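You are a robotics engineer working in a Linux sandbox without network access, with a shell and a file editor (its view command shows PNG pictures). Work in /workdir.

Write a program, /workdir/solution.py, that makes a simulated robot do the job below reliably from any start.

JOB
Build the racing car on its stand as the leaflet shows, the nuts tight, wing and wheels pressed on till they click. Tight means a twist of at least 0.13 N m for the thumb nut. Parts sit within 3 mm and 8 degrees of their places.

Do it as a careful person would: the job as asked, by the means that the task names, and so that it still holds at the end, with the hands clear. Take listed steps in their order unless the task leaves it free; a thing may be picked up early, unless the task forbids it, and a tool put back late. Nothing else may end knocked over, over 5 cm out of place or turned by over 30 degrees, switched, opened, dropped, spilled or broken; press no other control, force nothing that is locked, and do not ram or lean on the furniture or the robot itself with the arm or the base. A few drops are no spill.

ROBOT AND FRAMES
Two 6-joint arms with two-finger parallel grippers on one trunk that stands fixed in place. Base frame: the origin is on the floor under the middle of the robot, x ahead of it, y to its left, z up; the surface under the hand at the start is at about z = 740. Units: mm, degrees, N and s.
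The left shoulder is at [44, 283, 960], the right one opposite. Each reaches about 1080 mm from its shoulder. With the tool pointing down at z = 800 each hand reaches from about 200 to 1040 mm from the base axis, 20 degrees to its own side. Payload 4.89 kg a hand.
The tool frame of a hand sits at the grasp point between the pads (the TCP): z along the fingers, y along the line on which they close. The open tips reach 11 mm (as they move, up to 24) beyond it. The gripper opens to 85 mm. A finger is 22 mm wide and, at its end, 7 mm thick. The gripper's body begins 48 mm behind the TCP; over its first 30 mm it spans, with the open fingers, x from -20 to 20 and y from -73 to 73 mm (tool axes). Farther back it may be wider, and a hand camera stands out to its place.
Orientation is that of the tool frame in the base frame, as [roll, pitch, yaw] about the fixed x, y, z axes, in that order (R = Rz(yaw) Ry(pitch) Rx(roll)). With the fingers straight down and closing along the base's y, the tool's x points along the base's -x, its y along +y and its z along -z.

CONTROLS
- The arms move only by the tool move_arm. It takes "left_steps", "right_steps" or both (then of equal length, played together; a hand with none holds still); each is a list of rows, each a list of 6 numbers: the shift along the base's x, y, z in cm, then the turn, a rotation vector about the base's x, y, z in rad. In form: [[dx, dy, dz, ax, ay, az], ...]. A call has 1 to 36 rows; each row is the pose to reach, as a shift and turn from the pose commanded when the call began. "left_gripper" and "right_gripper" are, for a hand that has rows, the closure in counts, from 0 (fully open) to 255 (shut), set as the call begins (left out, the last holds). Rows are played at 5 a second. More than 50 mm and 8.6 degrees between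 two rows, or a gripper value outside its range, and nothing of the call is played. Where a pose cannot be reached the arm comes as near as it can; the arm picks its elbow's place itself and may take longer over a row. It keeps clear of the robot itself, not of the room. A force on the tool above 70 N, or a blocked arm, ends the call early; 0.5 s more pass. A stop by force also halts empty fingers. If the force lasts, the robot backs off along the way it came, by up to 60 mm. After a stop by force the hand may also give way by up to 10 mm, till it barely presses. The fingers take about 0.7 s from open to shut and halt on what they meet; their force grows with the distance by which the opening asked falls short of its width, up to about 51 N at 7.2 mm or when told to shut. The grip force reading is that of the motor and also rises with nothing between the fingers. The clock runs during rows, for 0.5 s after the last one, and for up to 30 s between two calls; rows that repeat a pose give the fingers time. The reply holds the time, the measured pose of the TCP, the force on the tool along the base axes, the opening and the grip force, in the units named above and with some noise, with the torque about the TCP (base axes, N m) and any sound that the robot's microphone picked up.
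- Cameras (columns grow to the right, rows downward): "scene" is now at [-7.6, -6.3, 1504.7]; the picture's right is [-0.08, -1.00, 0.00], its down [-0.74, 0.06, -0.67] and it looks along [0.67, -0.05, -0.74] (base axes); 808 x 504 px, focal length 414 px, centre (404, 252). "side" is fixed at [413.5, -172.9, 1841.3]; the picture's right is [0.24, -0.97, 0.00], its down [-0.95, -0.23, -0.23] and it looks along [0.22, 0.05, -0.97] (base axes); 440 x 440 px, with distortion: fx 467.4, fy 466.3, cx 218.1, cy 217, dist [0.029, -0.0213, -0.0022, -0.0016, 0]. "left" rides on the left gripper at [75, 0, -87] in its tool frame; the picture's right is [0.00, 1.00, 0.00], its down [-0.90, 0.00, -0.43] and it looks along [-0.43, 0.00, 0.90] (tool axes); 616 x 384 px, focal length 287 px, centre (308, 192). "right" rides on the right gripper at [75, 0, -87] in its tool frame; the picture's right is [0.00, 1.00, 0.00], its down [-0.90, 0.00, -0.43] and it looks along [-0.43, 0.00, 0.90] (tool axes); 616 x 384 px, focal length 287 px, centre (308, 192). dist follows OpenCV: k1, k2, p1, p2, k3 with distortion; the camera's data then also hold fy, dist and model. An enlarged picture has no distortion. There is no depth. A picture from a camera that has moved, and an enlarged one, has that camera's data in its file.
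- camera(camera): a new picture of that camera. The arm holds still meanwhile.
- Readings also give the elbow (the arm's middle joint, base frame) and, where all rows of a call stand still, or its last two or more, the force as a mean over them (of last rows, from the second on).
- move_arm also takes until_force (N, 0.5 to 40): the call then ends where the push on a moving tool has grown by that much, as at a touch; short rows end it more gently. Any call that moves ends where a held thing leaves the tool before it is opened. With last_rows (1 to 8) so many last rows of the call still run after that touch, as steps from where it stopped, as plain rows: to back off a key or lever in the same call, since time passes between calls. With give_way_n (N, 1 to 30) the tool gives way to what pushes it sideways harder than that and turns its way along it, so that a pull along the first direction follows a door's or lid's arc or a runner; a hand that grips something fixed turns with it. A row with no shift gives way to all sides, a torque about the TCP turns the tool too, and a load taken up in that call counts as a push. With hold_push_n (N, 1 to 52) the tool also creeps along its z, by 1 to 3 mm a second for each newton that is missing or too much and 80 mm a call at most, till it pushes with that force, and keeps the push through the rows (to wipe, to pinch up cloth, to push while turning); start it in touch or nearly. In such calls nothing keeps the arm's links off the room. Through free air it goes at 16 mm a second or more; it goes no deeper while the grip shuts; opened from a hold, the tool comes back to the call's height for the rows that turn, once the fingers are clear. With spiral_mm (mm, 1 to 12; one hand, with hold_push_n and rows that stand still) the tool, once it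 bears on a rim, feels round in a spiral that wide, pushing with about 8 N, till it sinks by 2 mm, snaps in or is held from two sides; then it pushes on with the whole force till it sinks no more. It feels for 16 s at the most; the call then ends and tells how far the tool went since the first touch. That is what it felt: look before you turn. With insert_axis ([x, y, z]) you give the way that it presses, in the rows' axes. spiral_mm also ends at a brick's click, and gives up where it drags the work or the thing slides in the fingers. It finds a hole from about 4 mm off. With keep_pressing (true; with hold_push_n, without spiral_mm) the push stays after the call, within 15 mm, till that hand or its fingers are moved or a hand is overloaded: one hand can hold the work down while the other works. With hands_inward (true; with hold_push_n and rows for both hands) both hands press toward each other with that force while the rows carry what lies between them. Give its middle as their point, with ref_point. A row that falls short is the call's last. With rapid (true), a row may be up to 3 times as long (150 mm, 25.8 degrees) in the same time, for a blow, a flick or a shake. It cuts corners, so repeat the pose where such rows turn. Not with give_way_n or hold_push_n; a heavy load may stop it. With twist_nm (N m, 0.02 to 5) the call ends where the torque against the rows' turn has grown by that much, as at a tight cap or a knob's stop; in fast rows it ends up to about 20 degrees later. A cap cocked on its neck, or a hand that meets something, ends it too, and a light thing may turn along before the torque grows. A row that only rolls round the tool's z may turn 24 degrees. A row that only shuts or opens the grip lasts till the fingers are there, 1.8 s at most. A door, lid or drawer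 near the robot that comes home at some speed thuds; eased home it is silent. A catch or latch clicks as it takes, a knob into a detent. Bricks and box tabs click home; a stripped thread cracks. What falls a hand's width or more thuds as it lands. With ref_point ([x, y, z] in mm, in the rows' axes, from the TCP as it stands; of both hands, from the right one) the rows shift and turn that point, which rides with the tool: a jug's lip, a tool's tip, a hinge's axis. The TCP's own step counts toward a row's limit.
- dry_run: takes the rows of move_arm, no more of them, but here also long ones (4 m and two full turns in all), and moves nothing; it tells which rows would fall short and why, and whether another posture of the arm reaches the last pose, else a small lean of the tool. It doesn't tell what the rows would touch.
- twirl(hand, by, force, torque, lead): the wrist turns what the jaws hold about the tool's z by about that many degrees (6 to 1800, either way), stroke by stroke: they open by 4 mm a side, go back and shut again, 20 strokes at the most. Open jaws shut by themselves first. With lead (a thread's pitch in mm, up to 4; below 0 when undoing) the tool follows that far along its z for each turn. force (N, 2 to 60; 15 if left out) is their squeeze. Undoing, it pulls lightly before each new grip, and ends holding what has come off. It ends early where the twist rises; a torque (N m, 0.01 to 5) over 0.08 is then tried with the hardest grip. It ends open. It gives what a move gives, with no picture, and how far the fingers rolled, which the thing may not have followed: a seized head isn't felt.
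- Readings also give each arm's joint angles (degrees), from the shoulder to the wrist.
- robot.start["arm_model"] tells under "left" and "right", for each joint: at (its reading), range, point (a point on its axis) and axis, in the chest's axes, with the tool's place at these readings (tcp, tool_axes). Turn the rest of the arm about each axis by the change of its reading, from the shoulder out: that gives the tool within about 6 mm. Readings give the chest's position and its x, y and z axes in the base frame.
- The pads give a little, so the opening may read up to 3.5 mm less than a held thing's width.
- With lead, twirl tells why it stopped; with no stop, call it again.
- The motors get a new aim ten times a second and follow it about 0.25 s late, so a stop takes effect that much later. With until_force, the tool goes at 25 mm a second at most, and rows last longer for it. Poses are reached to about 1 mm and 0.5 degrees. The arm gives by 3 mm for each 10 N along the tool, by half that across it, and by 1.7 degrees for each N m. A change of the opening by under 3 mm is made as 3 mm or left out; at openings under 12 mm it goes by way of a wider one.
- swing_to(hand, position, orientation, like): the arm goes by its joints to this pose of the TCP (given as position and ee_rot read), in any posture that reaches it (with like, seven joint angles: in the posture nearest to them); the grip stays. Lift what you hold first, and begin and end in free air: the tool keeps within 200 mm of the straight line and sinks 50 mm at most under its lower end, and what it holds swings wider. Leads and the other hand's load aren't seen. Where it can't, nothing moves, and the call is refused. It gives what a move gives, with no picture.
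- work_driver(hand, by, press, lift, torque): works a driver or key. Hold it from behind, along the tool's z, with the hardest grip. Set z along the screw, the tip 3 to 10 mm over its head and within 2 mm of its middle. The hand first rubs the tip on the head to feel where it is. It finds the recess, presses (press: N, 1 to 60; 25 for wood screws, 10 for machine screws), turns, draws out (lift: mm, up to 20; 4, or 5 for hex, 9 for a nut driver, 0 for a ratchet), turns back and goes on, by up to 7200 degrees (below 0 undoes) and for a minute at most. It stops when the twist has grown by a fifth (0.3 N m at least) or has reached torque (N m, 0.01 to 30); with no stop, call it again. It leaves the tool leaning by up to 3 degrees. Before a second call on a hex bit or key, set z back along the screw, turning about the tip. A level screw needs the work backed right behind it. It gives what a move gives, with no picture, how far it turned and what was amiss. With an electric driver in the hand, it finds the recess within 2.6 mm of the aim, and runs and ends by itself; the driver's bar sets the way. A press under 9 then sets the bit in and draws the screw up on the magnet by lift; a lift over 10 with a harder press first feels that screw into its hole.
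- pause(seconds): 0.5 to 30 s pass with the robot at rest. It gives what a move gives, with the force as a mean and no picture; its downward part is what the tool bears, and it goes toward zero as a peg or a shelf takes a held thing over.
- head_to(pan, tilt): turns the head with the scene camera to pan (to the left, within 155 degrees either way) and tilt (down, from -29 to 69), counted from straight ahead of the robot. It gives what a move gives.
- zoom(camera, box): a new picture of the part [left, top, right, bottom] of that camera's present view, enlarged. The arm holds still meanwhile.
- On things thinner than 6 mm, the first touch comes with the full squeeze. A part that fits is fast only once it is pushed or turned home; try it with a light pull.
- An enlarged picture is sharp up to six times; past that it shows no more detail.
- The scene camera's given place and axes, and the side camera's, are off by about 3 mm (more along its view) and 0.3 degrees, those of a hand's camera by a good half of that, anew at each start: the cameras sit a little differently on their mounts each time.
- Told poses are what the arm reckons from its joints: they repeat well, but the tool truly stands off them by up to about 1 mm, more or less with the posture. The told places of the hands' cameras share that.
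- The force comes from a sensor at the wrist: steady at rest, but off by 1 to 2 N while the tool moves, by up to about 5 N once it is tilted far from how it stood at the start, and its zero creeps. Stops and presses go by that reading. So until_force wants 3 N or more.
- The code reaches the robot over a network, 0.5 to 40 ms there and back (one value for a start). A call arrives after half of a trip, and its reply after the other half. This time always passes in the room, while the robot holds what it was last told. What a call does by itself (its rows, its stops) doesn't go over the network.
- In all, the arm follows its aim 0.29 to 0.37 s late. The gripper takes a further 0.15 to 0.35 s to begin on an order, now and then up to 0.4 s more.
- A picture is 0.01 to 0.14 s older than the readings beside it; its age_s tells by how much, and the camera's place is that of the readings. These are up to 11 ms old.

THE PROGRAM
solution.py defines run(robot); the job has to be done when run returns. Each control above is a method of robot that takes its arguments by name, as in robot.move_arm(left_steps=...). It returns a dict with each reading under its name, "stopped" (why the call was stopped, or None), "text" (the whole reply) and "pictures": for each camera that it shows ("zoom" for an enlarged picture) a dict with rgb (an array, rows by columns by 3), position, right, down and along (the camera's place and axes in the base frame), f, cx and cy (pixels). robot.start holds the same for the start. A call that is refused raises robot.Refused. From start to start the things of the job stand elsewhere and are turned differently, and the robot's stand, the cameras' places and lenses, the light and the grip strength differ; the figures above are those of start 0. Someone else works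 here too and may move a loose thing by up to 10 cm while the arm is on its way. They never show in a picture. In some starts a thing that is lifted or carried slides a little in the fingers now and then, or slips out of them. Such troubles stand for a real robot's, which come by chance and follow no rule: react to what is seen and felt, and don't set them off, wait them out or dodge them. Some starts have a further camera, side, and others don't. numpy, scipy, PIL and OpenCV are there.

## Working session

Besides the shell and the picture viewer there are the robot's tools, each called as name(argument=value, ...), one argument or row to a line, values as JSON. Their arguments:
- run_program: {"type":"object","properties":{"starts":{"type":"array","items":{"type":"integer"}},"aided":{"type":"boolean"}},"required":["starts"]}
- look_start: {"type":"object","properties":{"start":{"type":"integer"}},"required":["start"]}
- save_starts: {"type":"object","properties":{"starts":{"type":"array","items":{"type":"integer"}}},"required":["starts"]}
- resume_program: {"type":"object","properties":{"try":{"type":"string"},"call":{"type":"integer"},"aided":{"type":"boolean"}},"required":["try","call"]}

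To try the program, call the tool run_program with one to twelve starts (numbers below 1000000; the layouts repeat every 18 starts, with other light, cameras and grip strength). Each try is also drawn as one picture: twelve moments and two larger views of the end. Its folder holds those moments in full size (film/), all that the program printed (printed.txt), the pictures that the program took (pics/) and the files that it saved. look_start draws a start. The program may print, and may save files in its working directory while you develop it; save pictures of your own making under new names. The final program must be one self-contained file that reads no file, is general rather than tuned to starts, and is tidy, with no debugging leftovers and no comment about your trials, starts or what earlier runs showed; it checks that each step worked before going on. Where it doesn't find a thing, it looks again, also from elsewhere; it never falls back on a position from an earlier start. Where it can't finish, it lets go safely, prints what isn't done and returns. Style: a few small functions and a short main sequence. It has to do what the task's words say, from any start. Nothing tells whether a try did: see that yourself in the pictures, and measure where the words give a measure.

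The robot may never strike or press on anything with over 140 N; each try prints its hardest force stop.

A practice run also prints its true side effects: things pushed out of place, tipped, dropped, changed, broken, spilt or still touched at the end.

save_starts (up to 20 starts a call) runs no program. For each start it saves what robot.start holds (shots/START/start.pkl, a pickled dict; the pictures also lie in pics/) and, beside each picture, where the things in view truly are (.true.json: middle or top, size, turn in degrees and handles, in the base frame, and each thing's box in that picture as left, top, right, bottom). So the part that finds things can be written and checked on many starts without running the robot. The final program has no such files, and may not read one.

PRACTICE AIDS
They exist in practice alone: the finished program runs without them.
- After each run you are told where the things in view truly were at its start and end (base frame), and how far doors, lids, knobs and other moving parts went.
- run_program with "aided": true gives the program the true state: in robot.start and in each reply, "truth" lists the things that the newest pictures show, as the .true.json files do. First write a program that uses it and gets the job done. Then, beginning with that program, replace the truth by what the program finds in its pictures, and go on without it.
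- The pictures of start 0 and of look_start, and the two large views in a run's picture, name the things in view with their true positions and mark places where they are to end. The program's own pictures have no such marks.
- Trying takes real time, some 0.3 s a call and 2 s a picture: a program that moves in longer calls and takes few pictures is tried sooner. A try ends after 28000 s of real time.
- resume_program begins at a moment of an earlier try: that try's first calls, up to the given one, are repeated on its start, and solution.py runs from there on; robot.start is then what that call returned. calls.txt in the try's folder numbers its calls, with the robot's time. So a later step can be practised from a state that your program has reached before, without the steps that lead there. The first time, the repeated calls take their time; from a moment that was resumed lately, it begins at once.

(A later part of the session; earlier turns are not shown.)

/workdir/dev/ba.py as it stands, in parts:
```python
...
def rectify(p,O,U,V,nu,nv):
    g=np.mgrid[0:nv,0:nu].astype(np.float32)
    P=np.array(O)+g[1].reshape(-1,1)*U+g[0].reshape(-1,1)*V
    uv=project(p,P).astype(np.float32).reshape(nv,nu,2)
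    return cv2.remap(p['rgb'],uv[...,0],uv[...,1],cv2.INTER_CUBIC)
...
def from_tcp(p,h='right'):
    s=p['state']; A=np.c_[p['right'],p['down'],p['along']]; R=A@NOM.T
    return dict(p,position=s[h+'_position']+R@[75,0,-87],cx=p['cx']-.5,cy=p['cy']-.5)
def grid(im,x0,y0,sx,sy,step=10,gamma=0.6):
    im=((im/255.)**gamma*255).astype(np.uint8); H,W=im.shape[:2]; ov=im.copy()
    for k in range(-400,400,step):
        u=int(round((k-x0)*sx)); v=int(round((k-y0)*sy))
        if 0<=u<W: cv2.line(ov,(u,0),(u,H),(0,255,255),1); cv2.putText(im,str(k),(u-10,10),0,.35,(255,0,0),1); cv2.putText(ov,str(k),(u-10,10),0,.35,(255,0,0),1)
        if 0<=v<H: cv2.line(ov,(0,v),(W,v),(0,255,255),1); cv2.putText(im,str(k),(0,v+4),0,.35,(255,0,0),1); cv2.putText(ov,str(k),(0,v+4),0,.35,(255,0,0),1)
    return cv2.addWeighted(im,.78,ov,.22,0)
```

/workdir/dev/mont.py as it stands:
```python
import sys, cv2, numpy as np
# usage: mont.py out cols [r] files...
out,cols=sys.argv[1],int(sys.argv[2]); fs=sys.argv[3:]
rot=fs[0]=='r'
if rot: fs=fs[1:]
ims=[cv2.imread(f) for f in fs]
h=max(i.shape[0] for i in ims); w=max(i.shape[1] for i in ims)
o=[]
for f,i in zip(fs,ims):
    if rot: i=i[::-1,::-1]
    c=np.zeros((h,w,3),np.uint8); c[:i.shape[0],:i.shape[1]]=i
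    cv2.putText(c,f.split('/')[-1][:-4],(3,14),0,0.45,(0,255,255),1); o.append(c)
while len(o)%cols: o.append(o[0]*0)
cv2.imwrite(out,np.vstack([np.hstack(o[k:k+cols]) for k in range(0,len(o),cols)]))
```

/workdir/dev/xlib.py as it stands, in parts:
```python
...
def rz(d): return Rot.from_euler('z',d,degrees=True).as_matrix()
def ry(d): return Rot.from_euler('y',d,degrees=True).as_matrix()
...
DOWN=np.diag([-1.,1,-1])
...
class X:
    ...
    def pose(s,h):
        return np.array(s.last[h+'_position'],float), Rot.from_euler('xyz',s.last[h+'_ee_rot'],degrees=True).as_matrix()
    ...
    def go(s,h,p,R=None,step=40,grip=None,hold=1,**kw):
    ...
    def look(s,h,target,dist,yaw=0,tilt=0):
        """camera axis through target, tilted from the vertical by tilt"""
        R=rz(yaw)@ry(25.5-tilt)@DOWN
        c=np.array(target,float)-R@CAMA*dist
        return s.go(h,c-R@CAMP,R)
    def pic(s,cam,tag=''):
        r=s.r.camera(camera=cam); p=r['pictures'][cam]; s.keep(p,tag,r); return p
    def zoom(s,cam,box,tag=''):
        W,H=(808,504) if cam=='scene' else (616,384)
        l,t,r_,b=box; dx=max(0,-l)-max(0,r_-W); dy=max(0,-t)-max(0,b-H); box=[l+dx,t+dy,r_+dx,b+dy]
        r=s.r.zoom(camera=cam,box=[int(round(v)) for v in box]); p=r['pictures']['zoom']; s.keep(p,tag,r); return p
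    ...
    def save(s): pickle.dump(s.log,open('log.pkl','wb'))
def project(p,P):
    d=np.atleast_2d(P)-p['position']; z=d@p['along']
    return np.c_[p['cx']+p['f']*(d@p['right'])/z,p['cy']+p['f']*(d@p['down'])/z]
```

View /tmp/a.png

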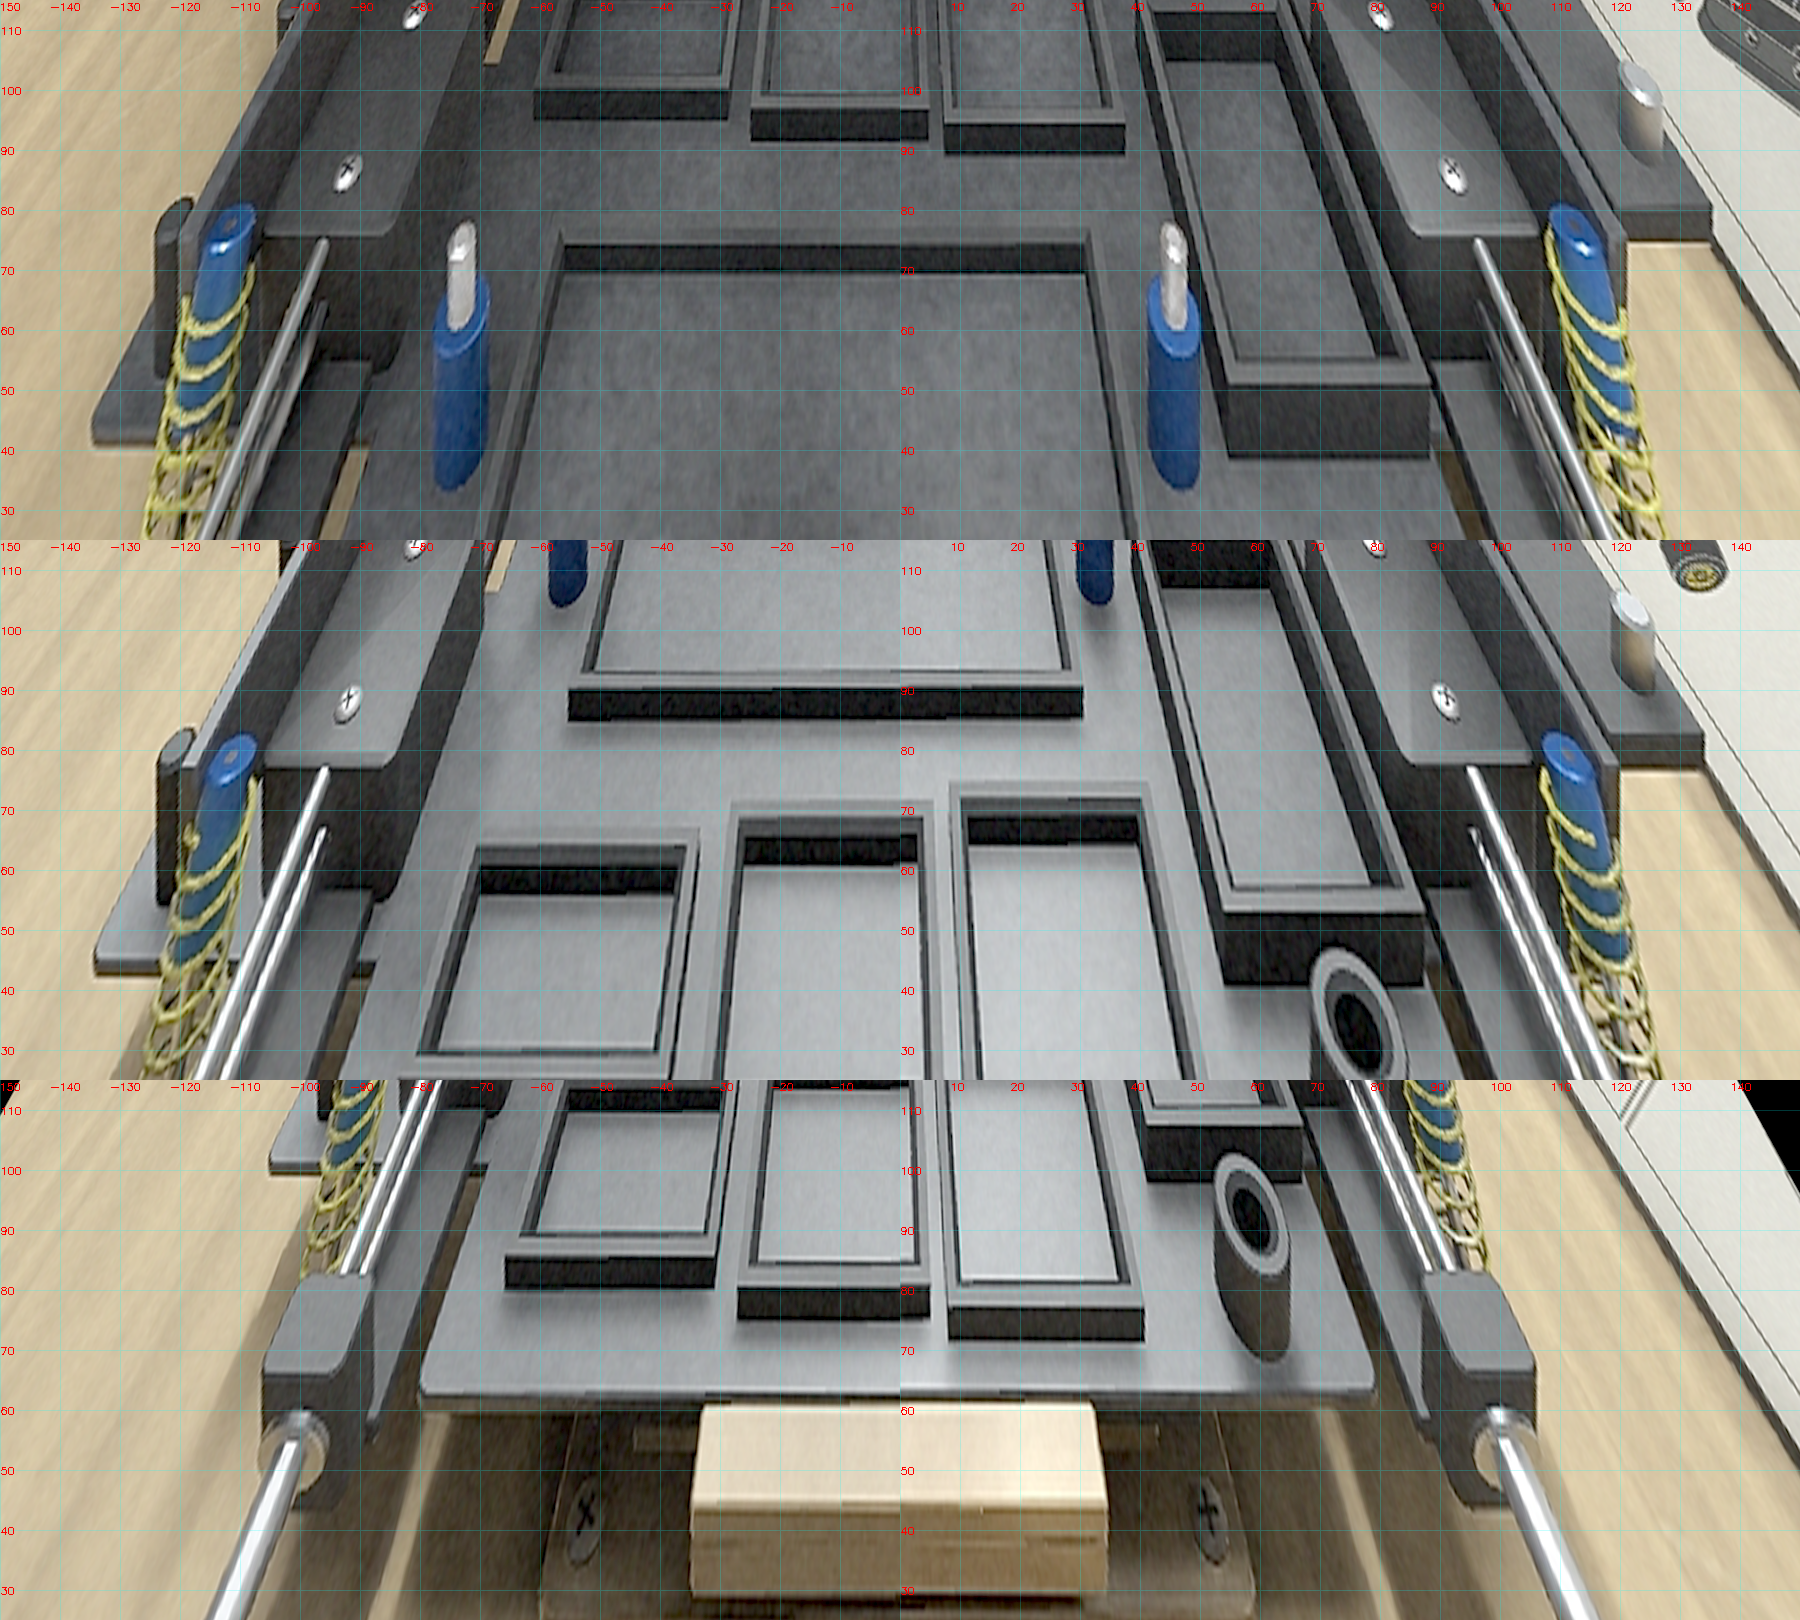

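```bash
cd /workdir; cat > dev/e1.py <<'EOF'
def run(robot):
    x=X(robot); C=np.array([714,-90,800.])
    T={t['name']:t for t in robot.start['truth']}
    def view(h,P,d,yaw,tilt,half,tag):
        x.look(h,P,d,yaw,tilt)
        x.zoom(h,[308-half,192-half*.623,308+half,192+half*.623],h+':'+tag)
    x.go('left',[520,380,1080])
    for name,half,d in (('finned controller',52,230),('small receiver',52,230),('steering servo',52,230),('car motor',52,230),('front bumper',80,230),('rear wing',90,230),('thumb nut',52,200),('aerial tube',130,280),('racing wheel',70,250)):
        t=T[name]; y0=(t['yaw']+45)%90-45
        for yaw,tilt in ((y0,8),(y0,55),(y0+(90 if t['centre'][1]<-90 and y0<20 else -90) ,55)):
            if name in('small receiver','thumb nut','finned controller','car motor','racing wheel') and tilt>50: tilt=48
            view('right',t['centre'],d+(40 if tilt<20 else 0),yaw,tilt,half,name)
        x.go('right',x.pose('right')[0]*[1,1,0]+[0,0,1000],rz(0)@DOWN)
    x.go('right',[560,-380,1080],DOWN)
    for name,half,d in (('car battery',85,230),('battery strap',100,260)):
        t=T[name]; y0=(t['yaw']+45)%90-45
        for yaw,tilt in ((y0,15),(y0,50),(y0-(70 if name=='car battery' else 35),45)):
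            view('left',t['centre'],d,yaw,tilt,half,name)
    x.go('left',[720,0,1000],DOWN)
    for yaw in (0,80,-80):
        x.look('left',C,250,yaw,25.5); x.pic('left','left:ch')
        for dx in (-60,60):
            u,v=project(x.log[-1 if dx<0 else -2],C+[dx,0,0])[0]; x.zoom('left',[u-110,v-69,u+110,v+69],'left:chz')
        x.look('left',C,250,0,25.5)
    x.go('left',[520,130,1000],rz(-90)@ry(25.5-90)@DOWN)
    for g in (0,128,255):
        for yaw in (90,0):
            x.go('right',[520,-200,950],rz(yaw)@DOWN,grip=g,hold=6)
            x.zoom('left',[158,140,458,327],'left:grip'); print(g,x.last['right_opening'],x.last['right_grip_force'])
        x.pic('right','right:fing')
    x.save()
EOF
cat dev/xlib.py dev/e1.py > solution.py
```

```text
(no output)
```

run_program(
  starts=[11],
  aided=true,
)

```text
start 11: the program ran to its end; ended at 165 s after 109 calls; force stops 0; side effects: none; picture: runs/006_start11/film.png
truly, at the start (base frame, mm): car battery middle [835.0, 137.0, 751.0], turned 6.0 degrees; finned controller middle [830.0, 18.0, 751.0], turned 75.0 degrees; small receiver middle [742.0, -185.0, 749.0], turned -49.0 degrees; steering servo middle [604.0, -342.0, 757.0], turned -2.0 degrees; car motor middle [771.0, 25.0, 753.0], turned 87.0 degrees; battery strap middle [977.0, 178.0, 747.0], turned -92.0 degrees; front bumper middle [734.0, -273.0, 748.0], turned -110.0 degrees; aerial tube middle [768.0, -394.0, 808.0], turned -62.0 degrees; racing wheel middle [542.0, 94.0, 776.0], turned -4.0 degrees; racing wheel middle [537.0, 27.0, 776.0], turned 176.0 degrees; racing wheel middle [626.0, 88.0, 776.0], turned -4.0 degrees; racing wheel middle [621.0, 20.0, 776.0], turned 176.0 degrees; thumb nut middle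 [594.0, -195.0, 746.0], turned 29.0 degrees; rear wing middle [833.0, -289.0, 750.0], turned -87.0 degrees; wheel board middle [580.0, 57.0, 746.0], turned -94.0 degrees; car chassis middle [714.0, -90.0, 811.0], turned -90.0 degrees
truly, at the end (base frame, mm): car battery middle [835.0, 137.0, 751.0], turned 6.0 degrees; finned controller middle [830.0, 18.0, 751.0], turned 75.0 degrees; small receiver middle [742.0, -185.0, 749.0], turned -49.0 degrees; steering servo middle [604.0, -342.0, 757.0], turned -2.0 degrees; car motor middle [771.0, 25.0, 753.0], turned 87.0 degrees; battery strap middle [977.0, 178.0, 747.0], turned -92.0 degrees; front bumper middle [734.0, -273.0, 748.0], turned -110.0 degrees; aerial tube middle [770.0, -399.0, 808.0], turned -62.0 degrees; racing wheel middle [542.0, 94.0, 776.0], turned -4.0 degrees; racing wheel middle [537.0, 27.0, 776.0], turned 176.0 degrees; racing wheel middle [626.0, 88.0, 776.0], turned -4.0 degrees; racing wheel middle [621.0, 20.0, 776.0], turned 176.0 degrees; thumb nut middle [594.0, -195.0, 746.0], turned 29.0 degrees; rear wing middle [833.0, -289.0, 750.0], turned -87.0 degrees; wheel board middle [580.0, 57.0, 746.0], turned -94.0 degrees; car chassis middle [714.0, -90.0, 811.0], turned -90.0 degrees
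truly, parts that move: brown mailer right inner wall turns from 90 (shut) to 0 (open) degrees: -0 at the start, -0 to -0 on the way, -0 at the end
0 85.2 0.1
0 85.2 0.1
128 42.5 0.0
128 42.5 0.0
255 0.0 35.9
255 0.0 36.0
```

```bash
cd /workdir; R=$(ls -d runs/* | tail -1); echo $R; python3 dev/mont.py /tmp/b.png 3 r $(ls $R/pics/*.png | grep -v /000_ | head -12);  python3 dev/mont.py /tmp/a.png 3 r $(ls $R/pics/*.png | grep -v /000_ | head -24 | tail -12)
```

```text
runs/006_start11
```

View /tmp/b.png

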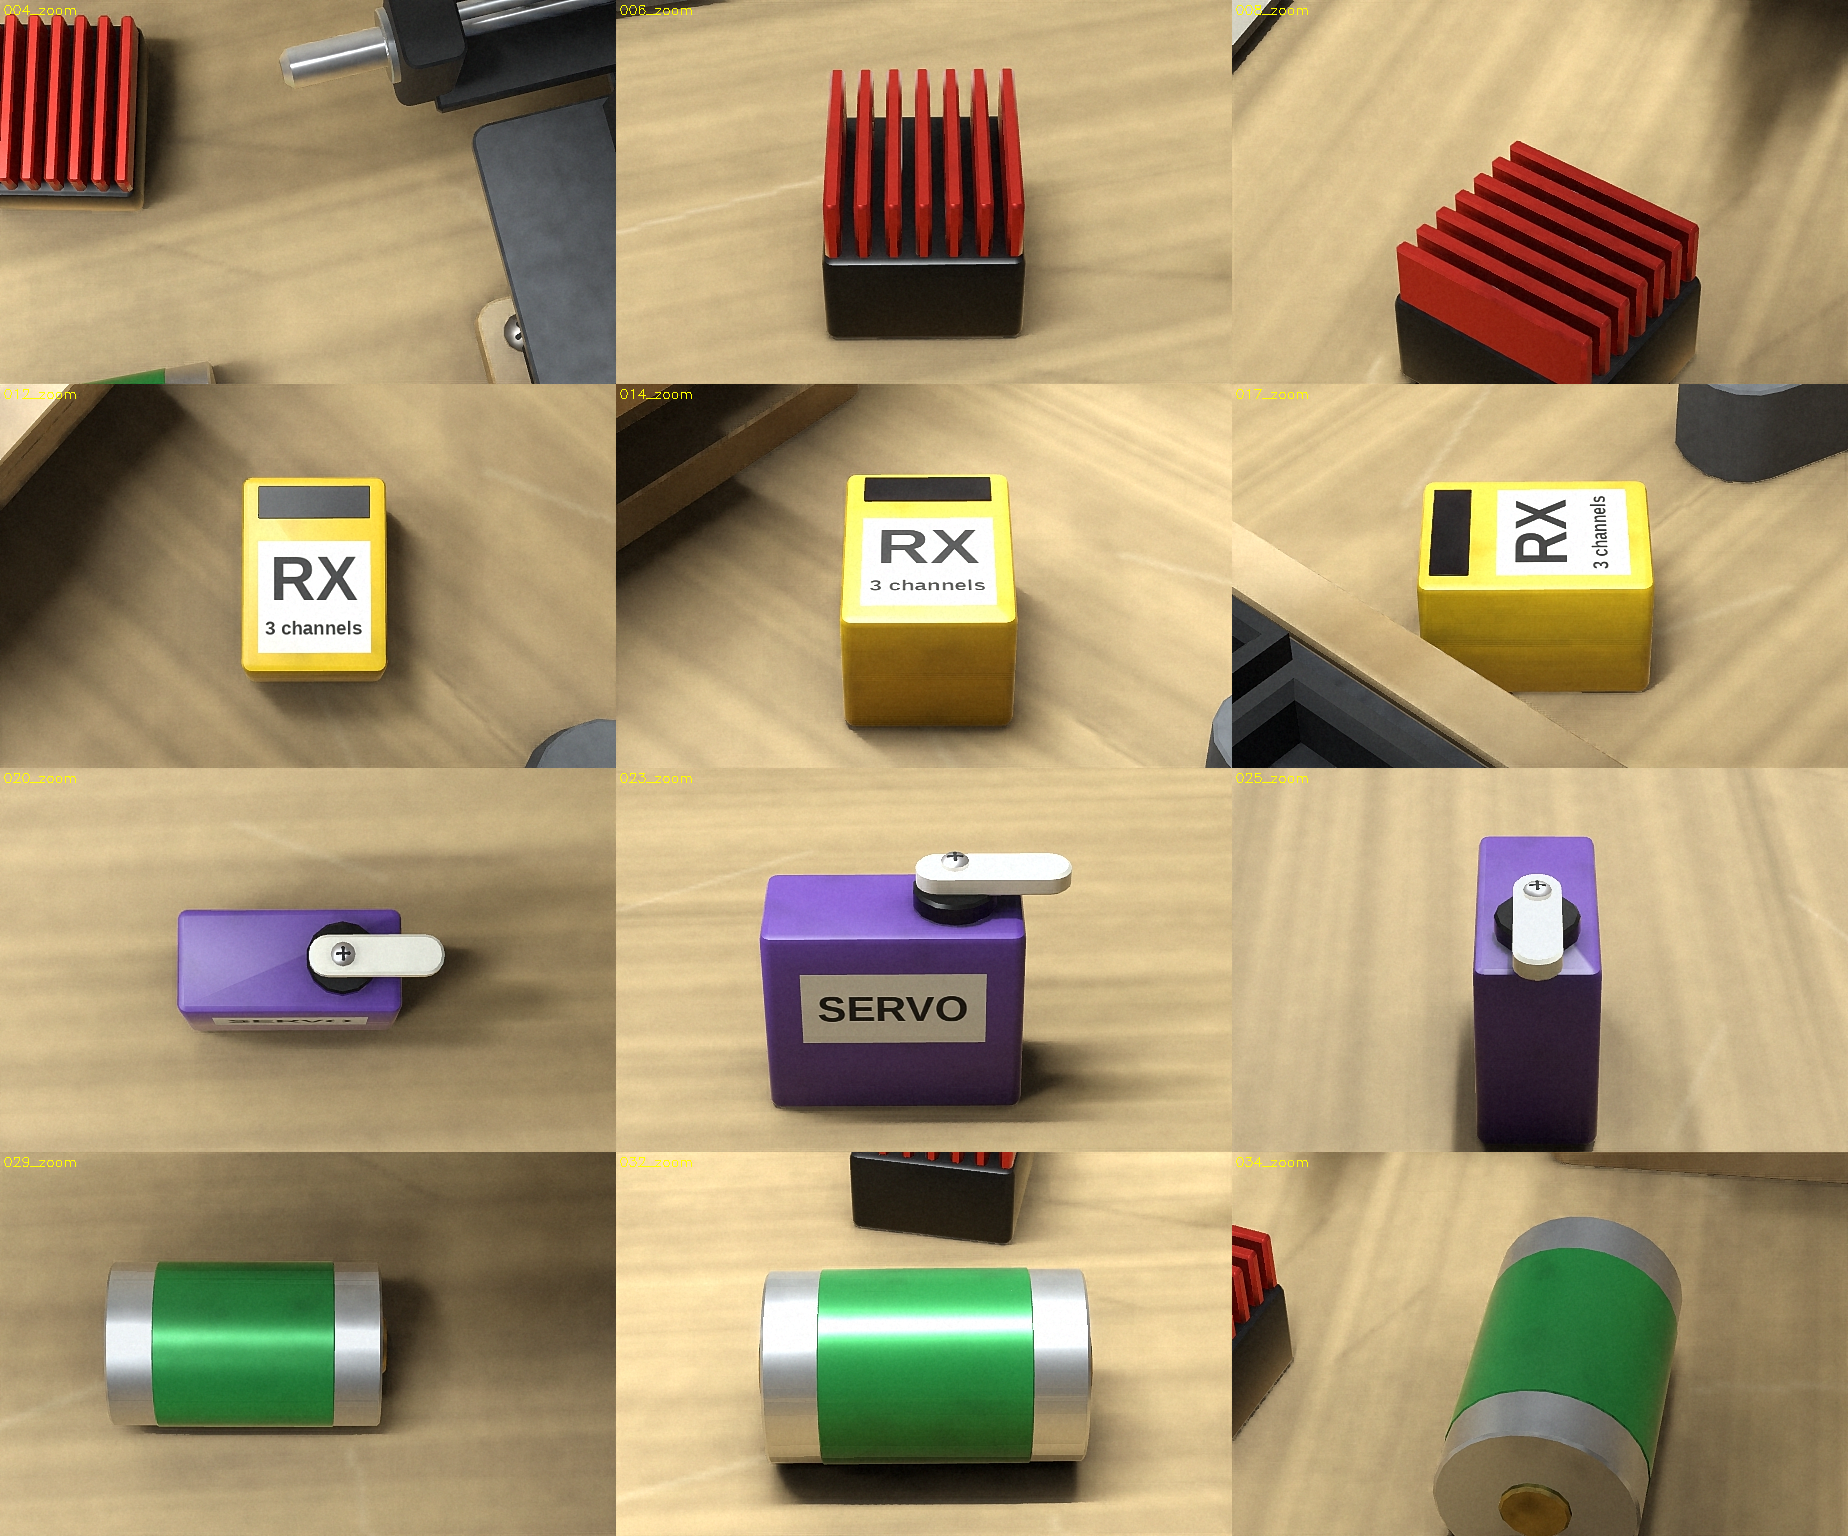

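View /tmp/a.png

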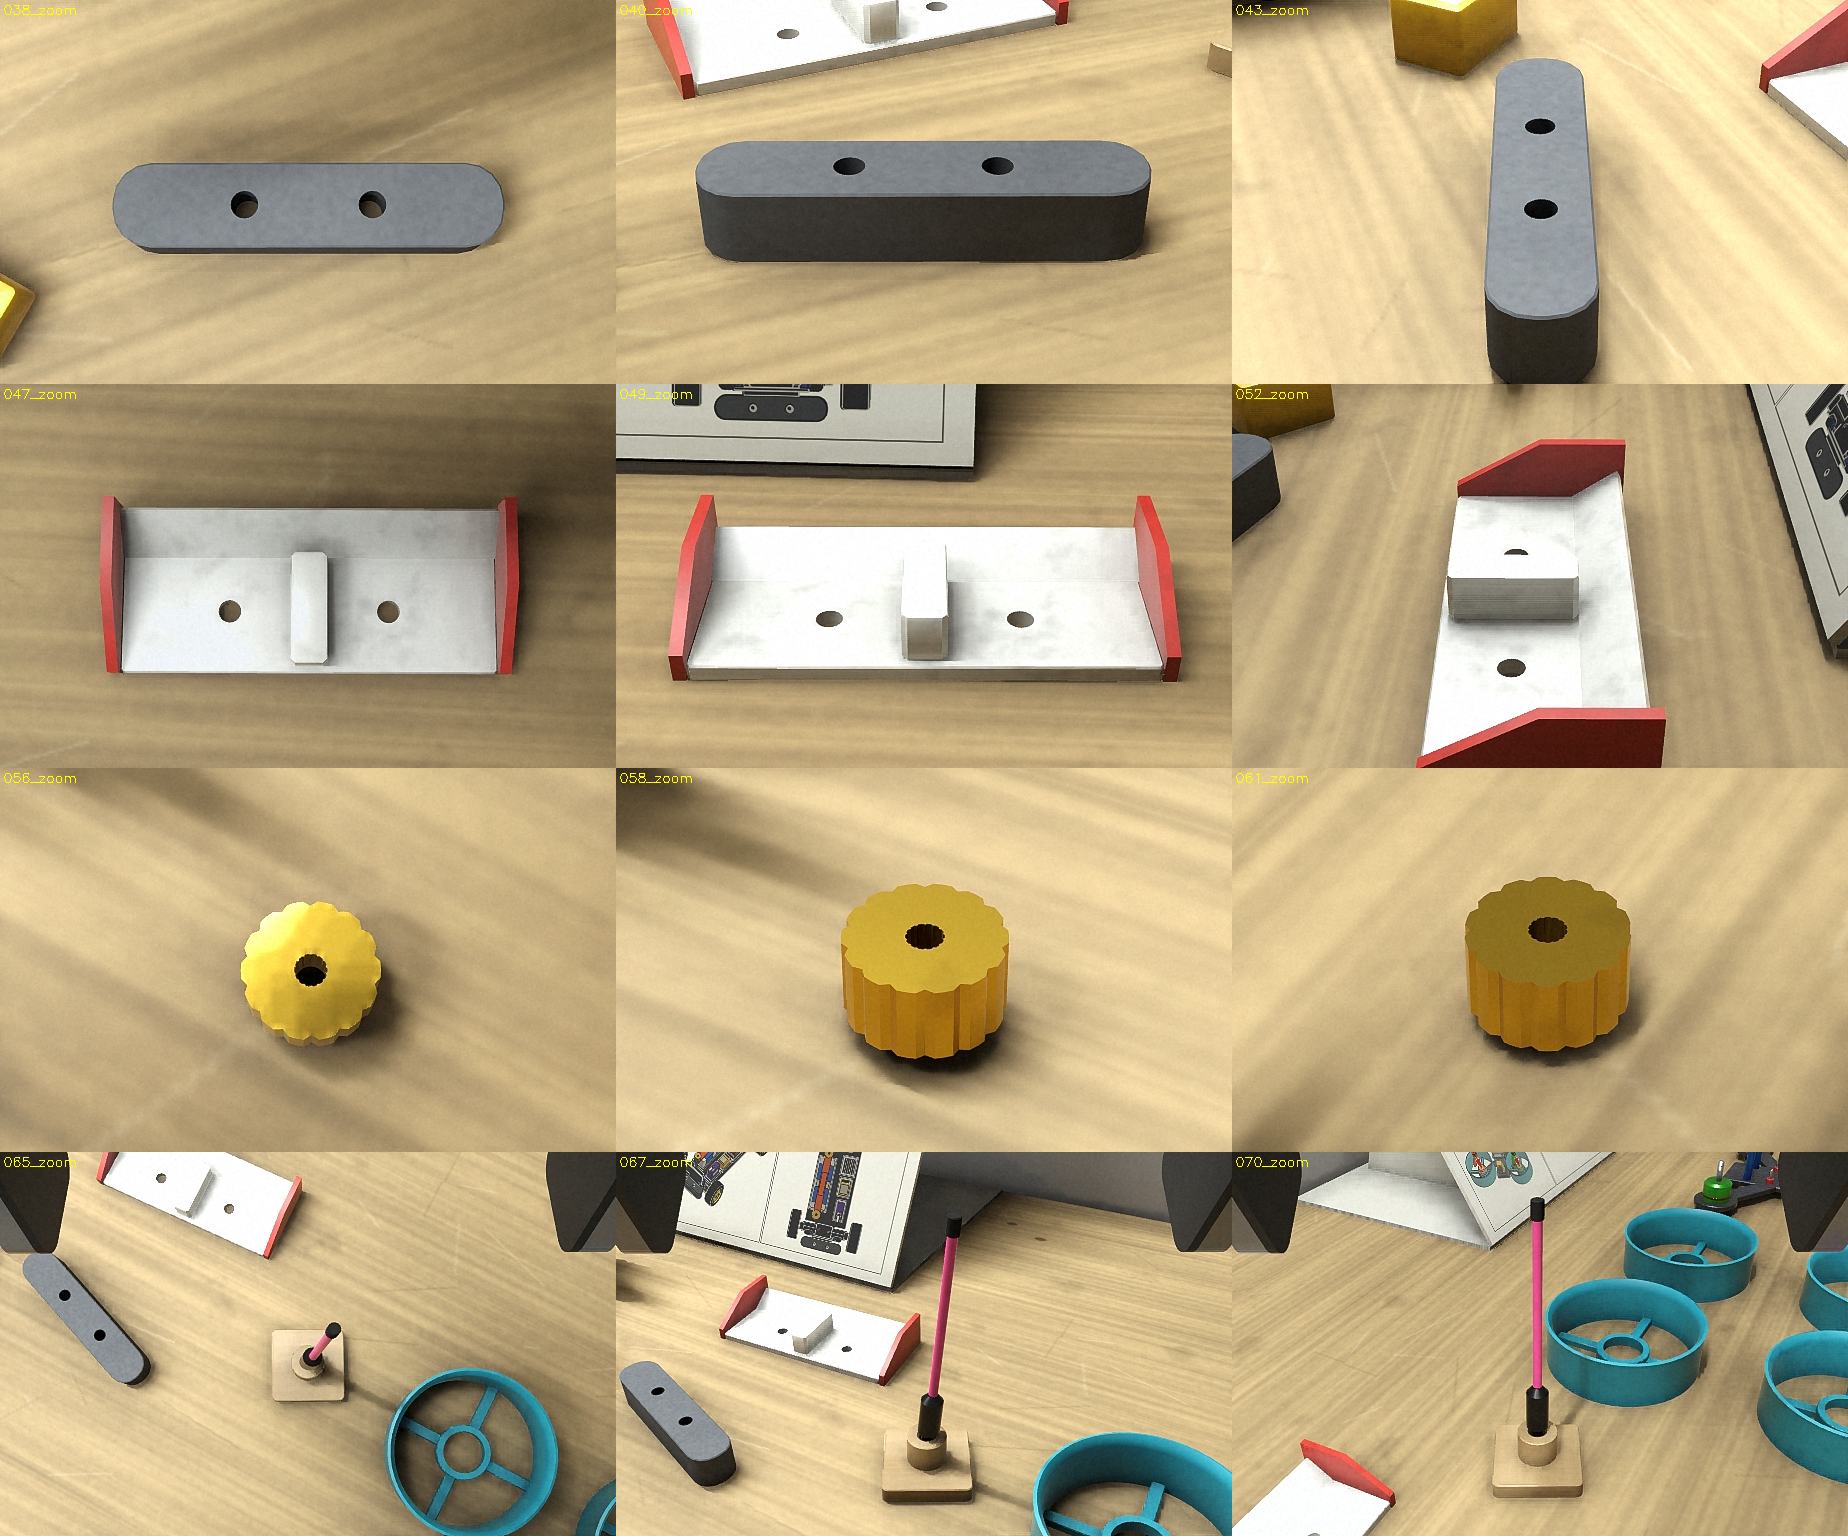

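```bash
cd /workdir; R=runs/006_start11; F=$(ls $R/pics/*.png | grep -v /000_); python3 dev/mont.py /tmp/b.png 3 r $(echo "$F" | sed -n 25,33p);  python3 dev/mont.py /tmp/a.png 3 r $(echo "$F" | tail -9)
```

```text
(no output)
```

View /tmp/b.png

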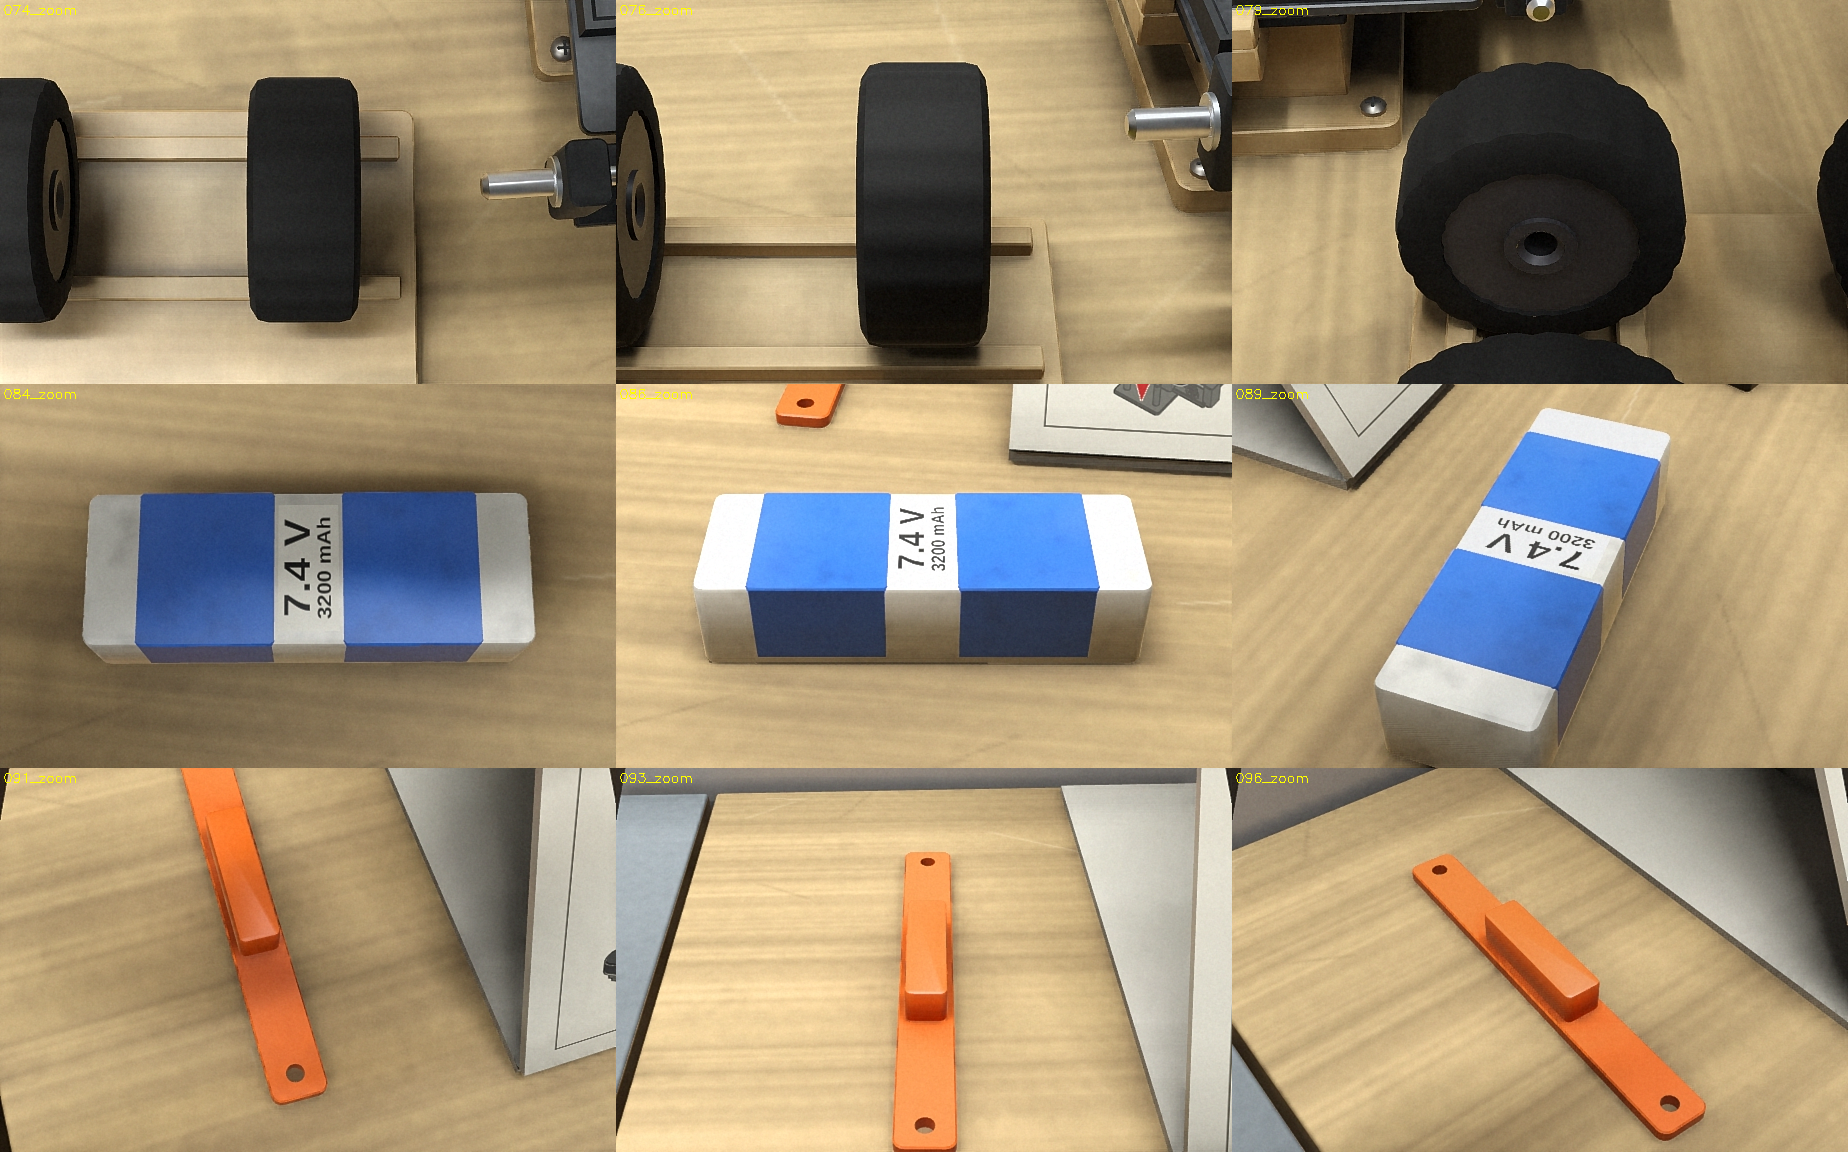

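View /tmp/a.png

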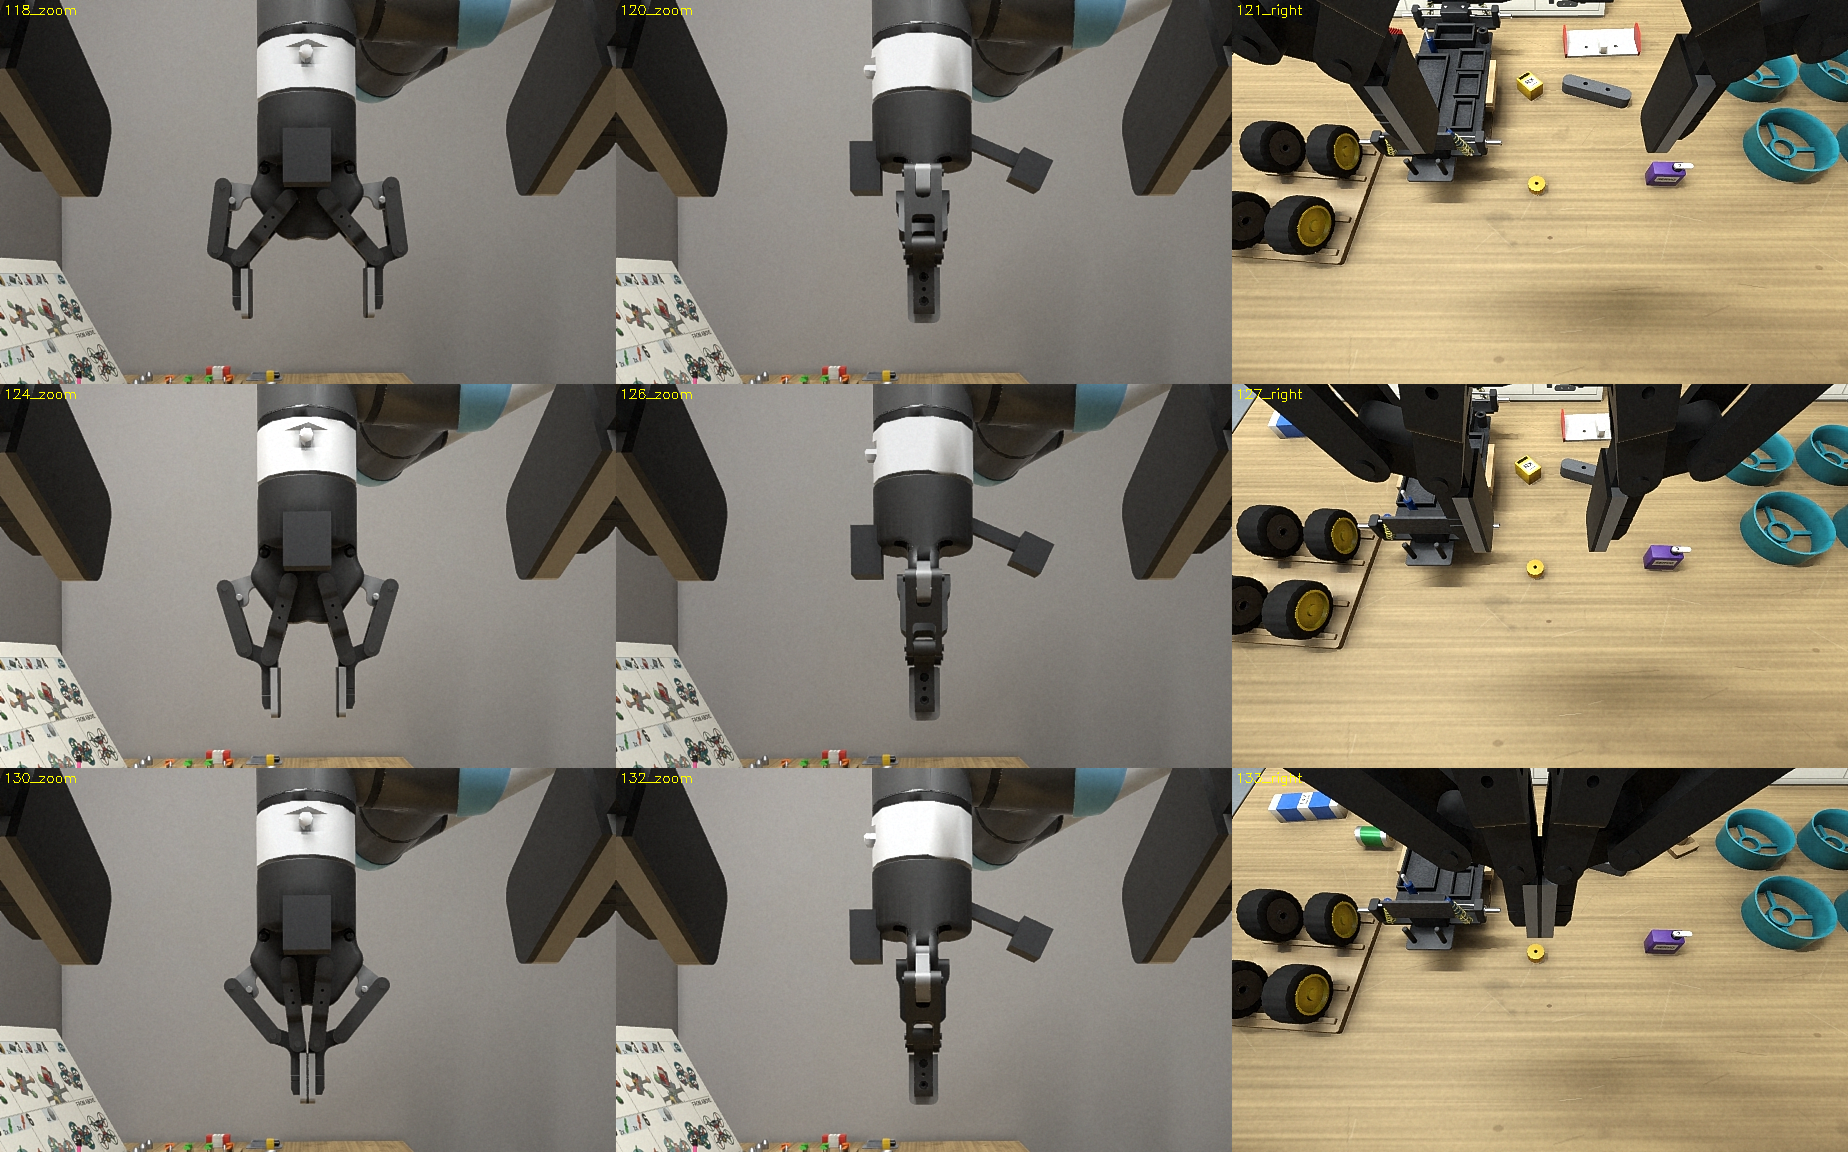

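```bash
cd /workdir
cat > /tmp/c.py <<'EOF'
import sys; sys.path.insert(0,'dev')
from ba import *
L=pickle.load(open('runs/006_start11/log.pkl','rb'))
G=[p for p in L if p['tag']=='left:grip']; s=2.5
o=[]
for p,ax in ((G[0],1),(G[2],1),(G[4],1),(G[1],0)):
    p=from_tcp(p,'left'); st=p['state']; R=Rot.from_euler('xyz',st['right_ee_rot'],degrees=True).as_matrix()
    u=R[:,ax]; v=R[:,2]; w=80 if ax else 100
    o.append(grid(rectify(p,st['right_position']-u*w-v*210,u/s,v/s,int(2*w*s),int(245*s)),-w,-210,s,s,20))
cv2.imwrite('/tmp/a.png',np.hstack(o)[:,:,::-1])
EOF
python3 /tmp/c.py
```

```text
(no output)
```

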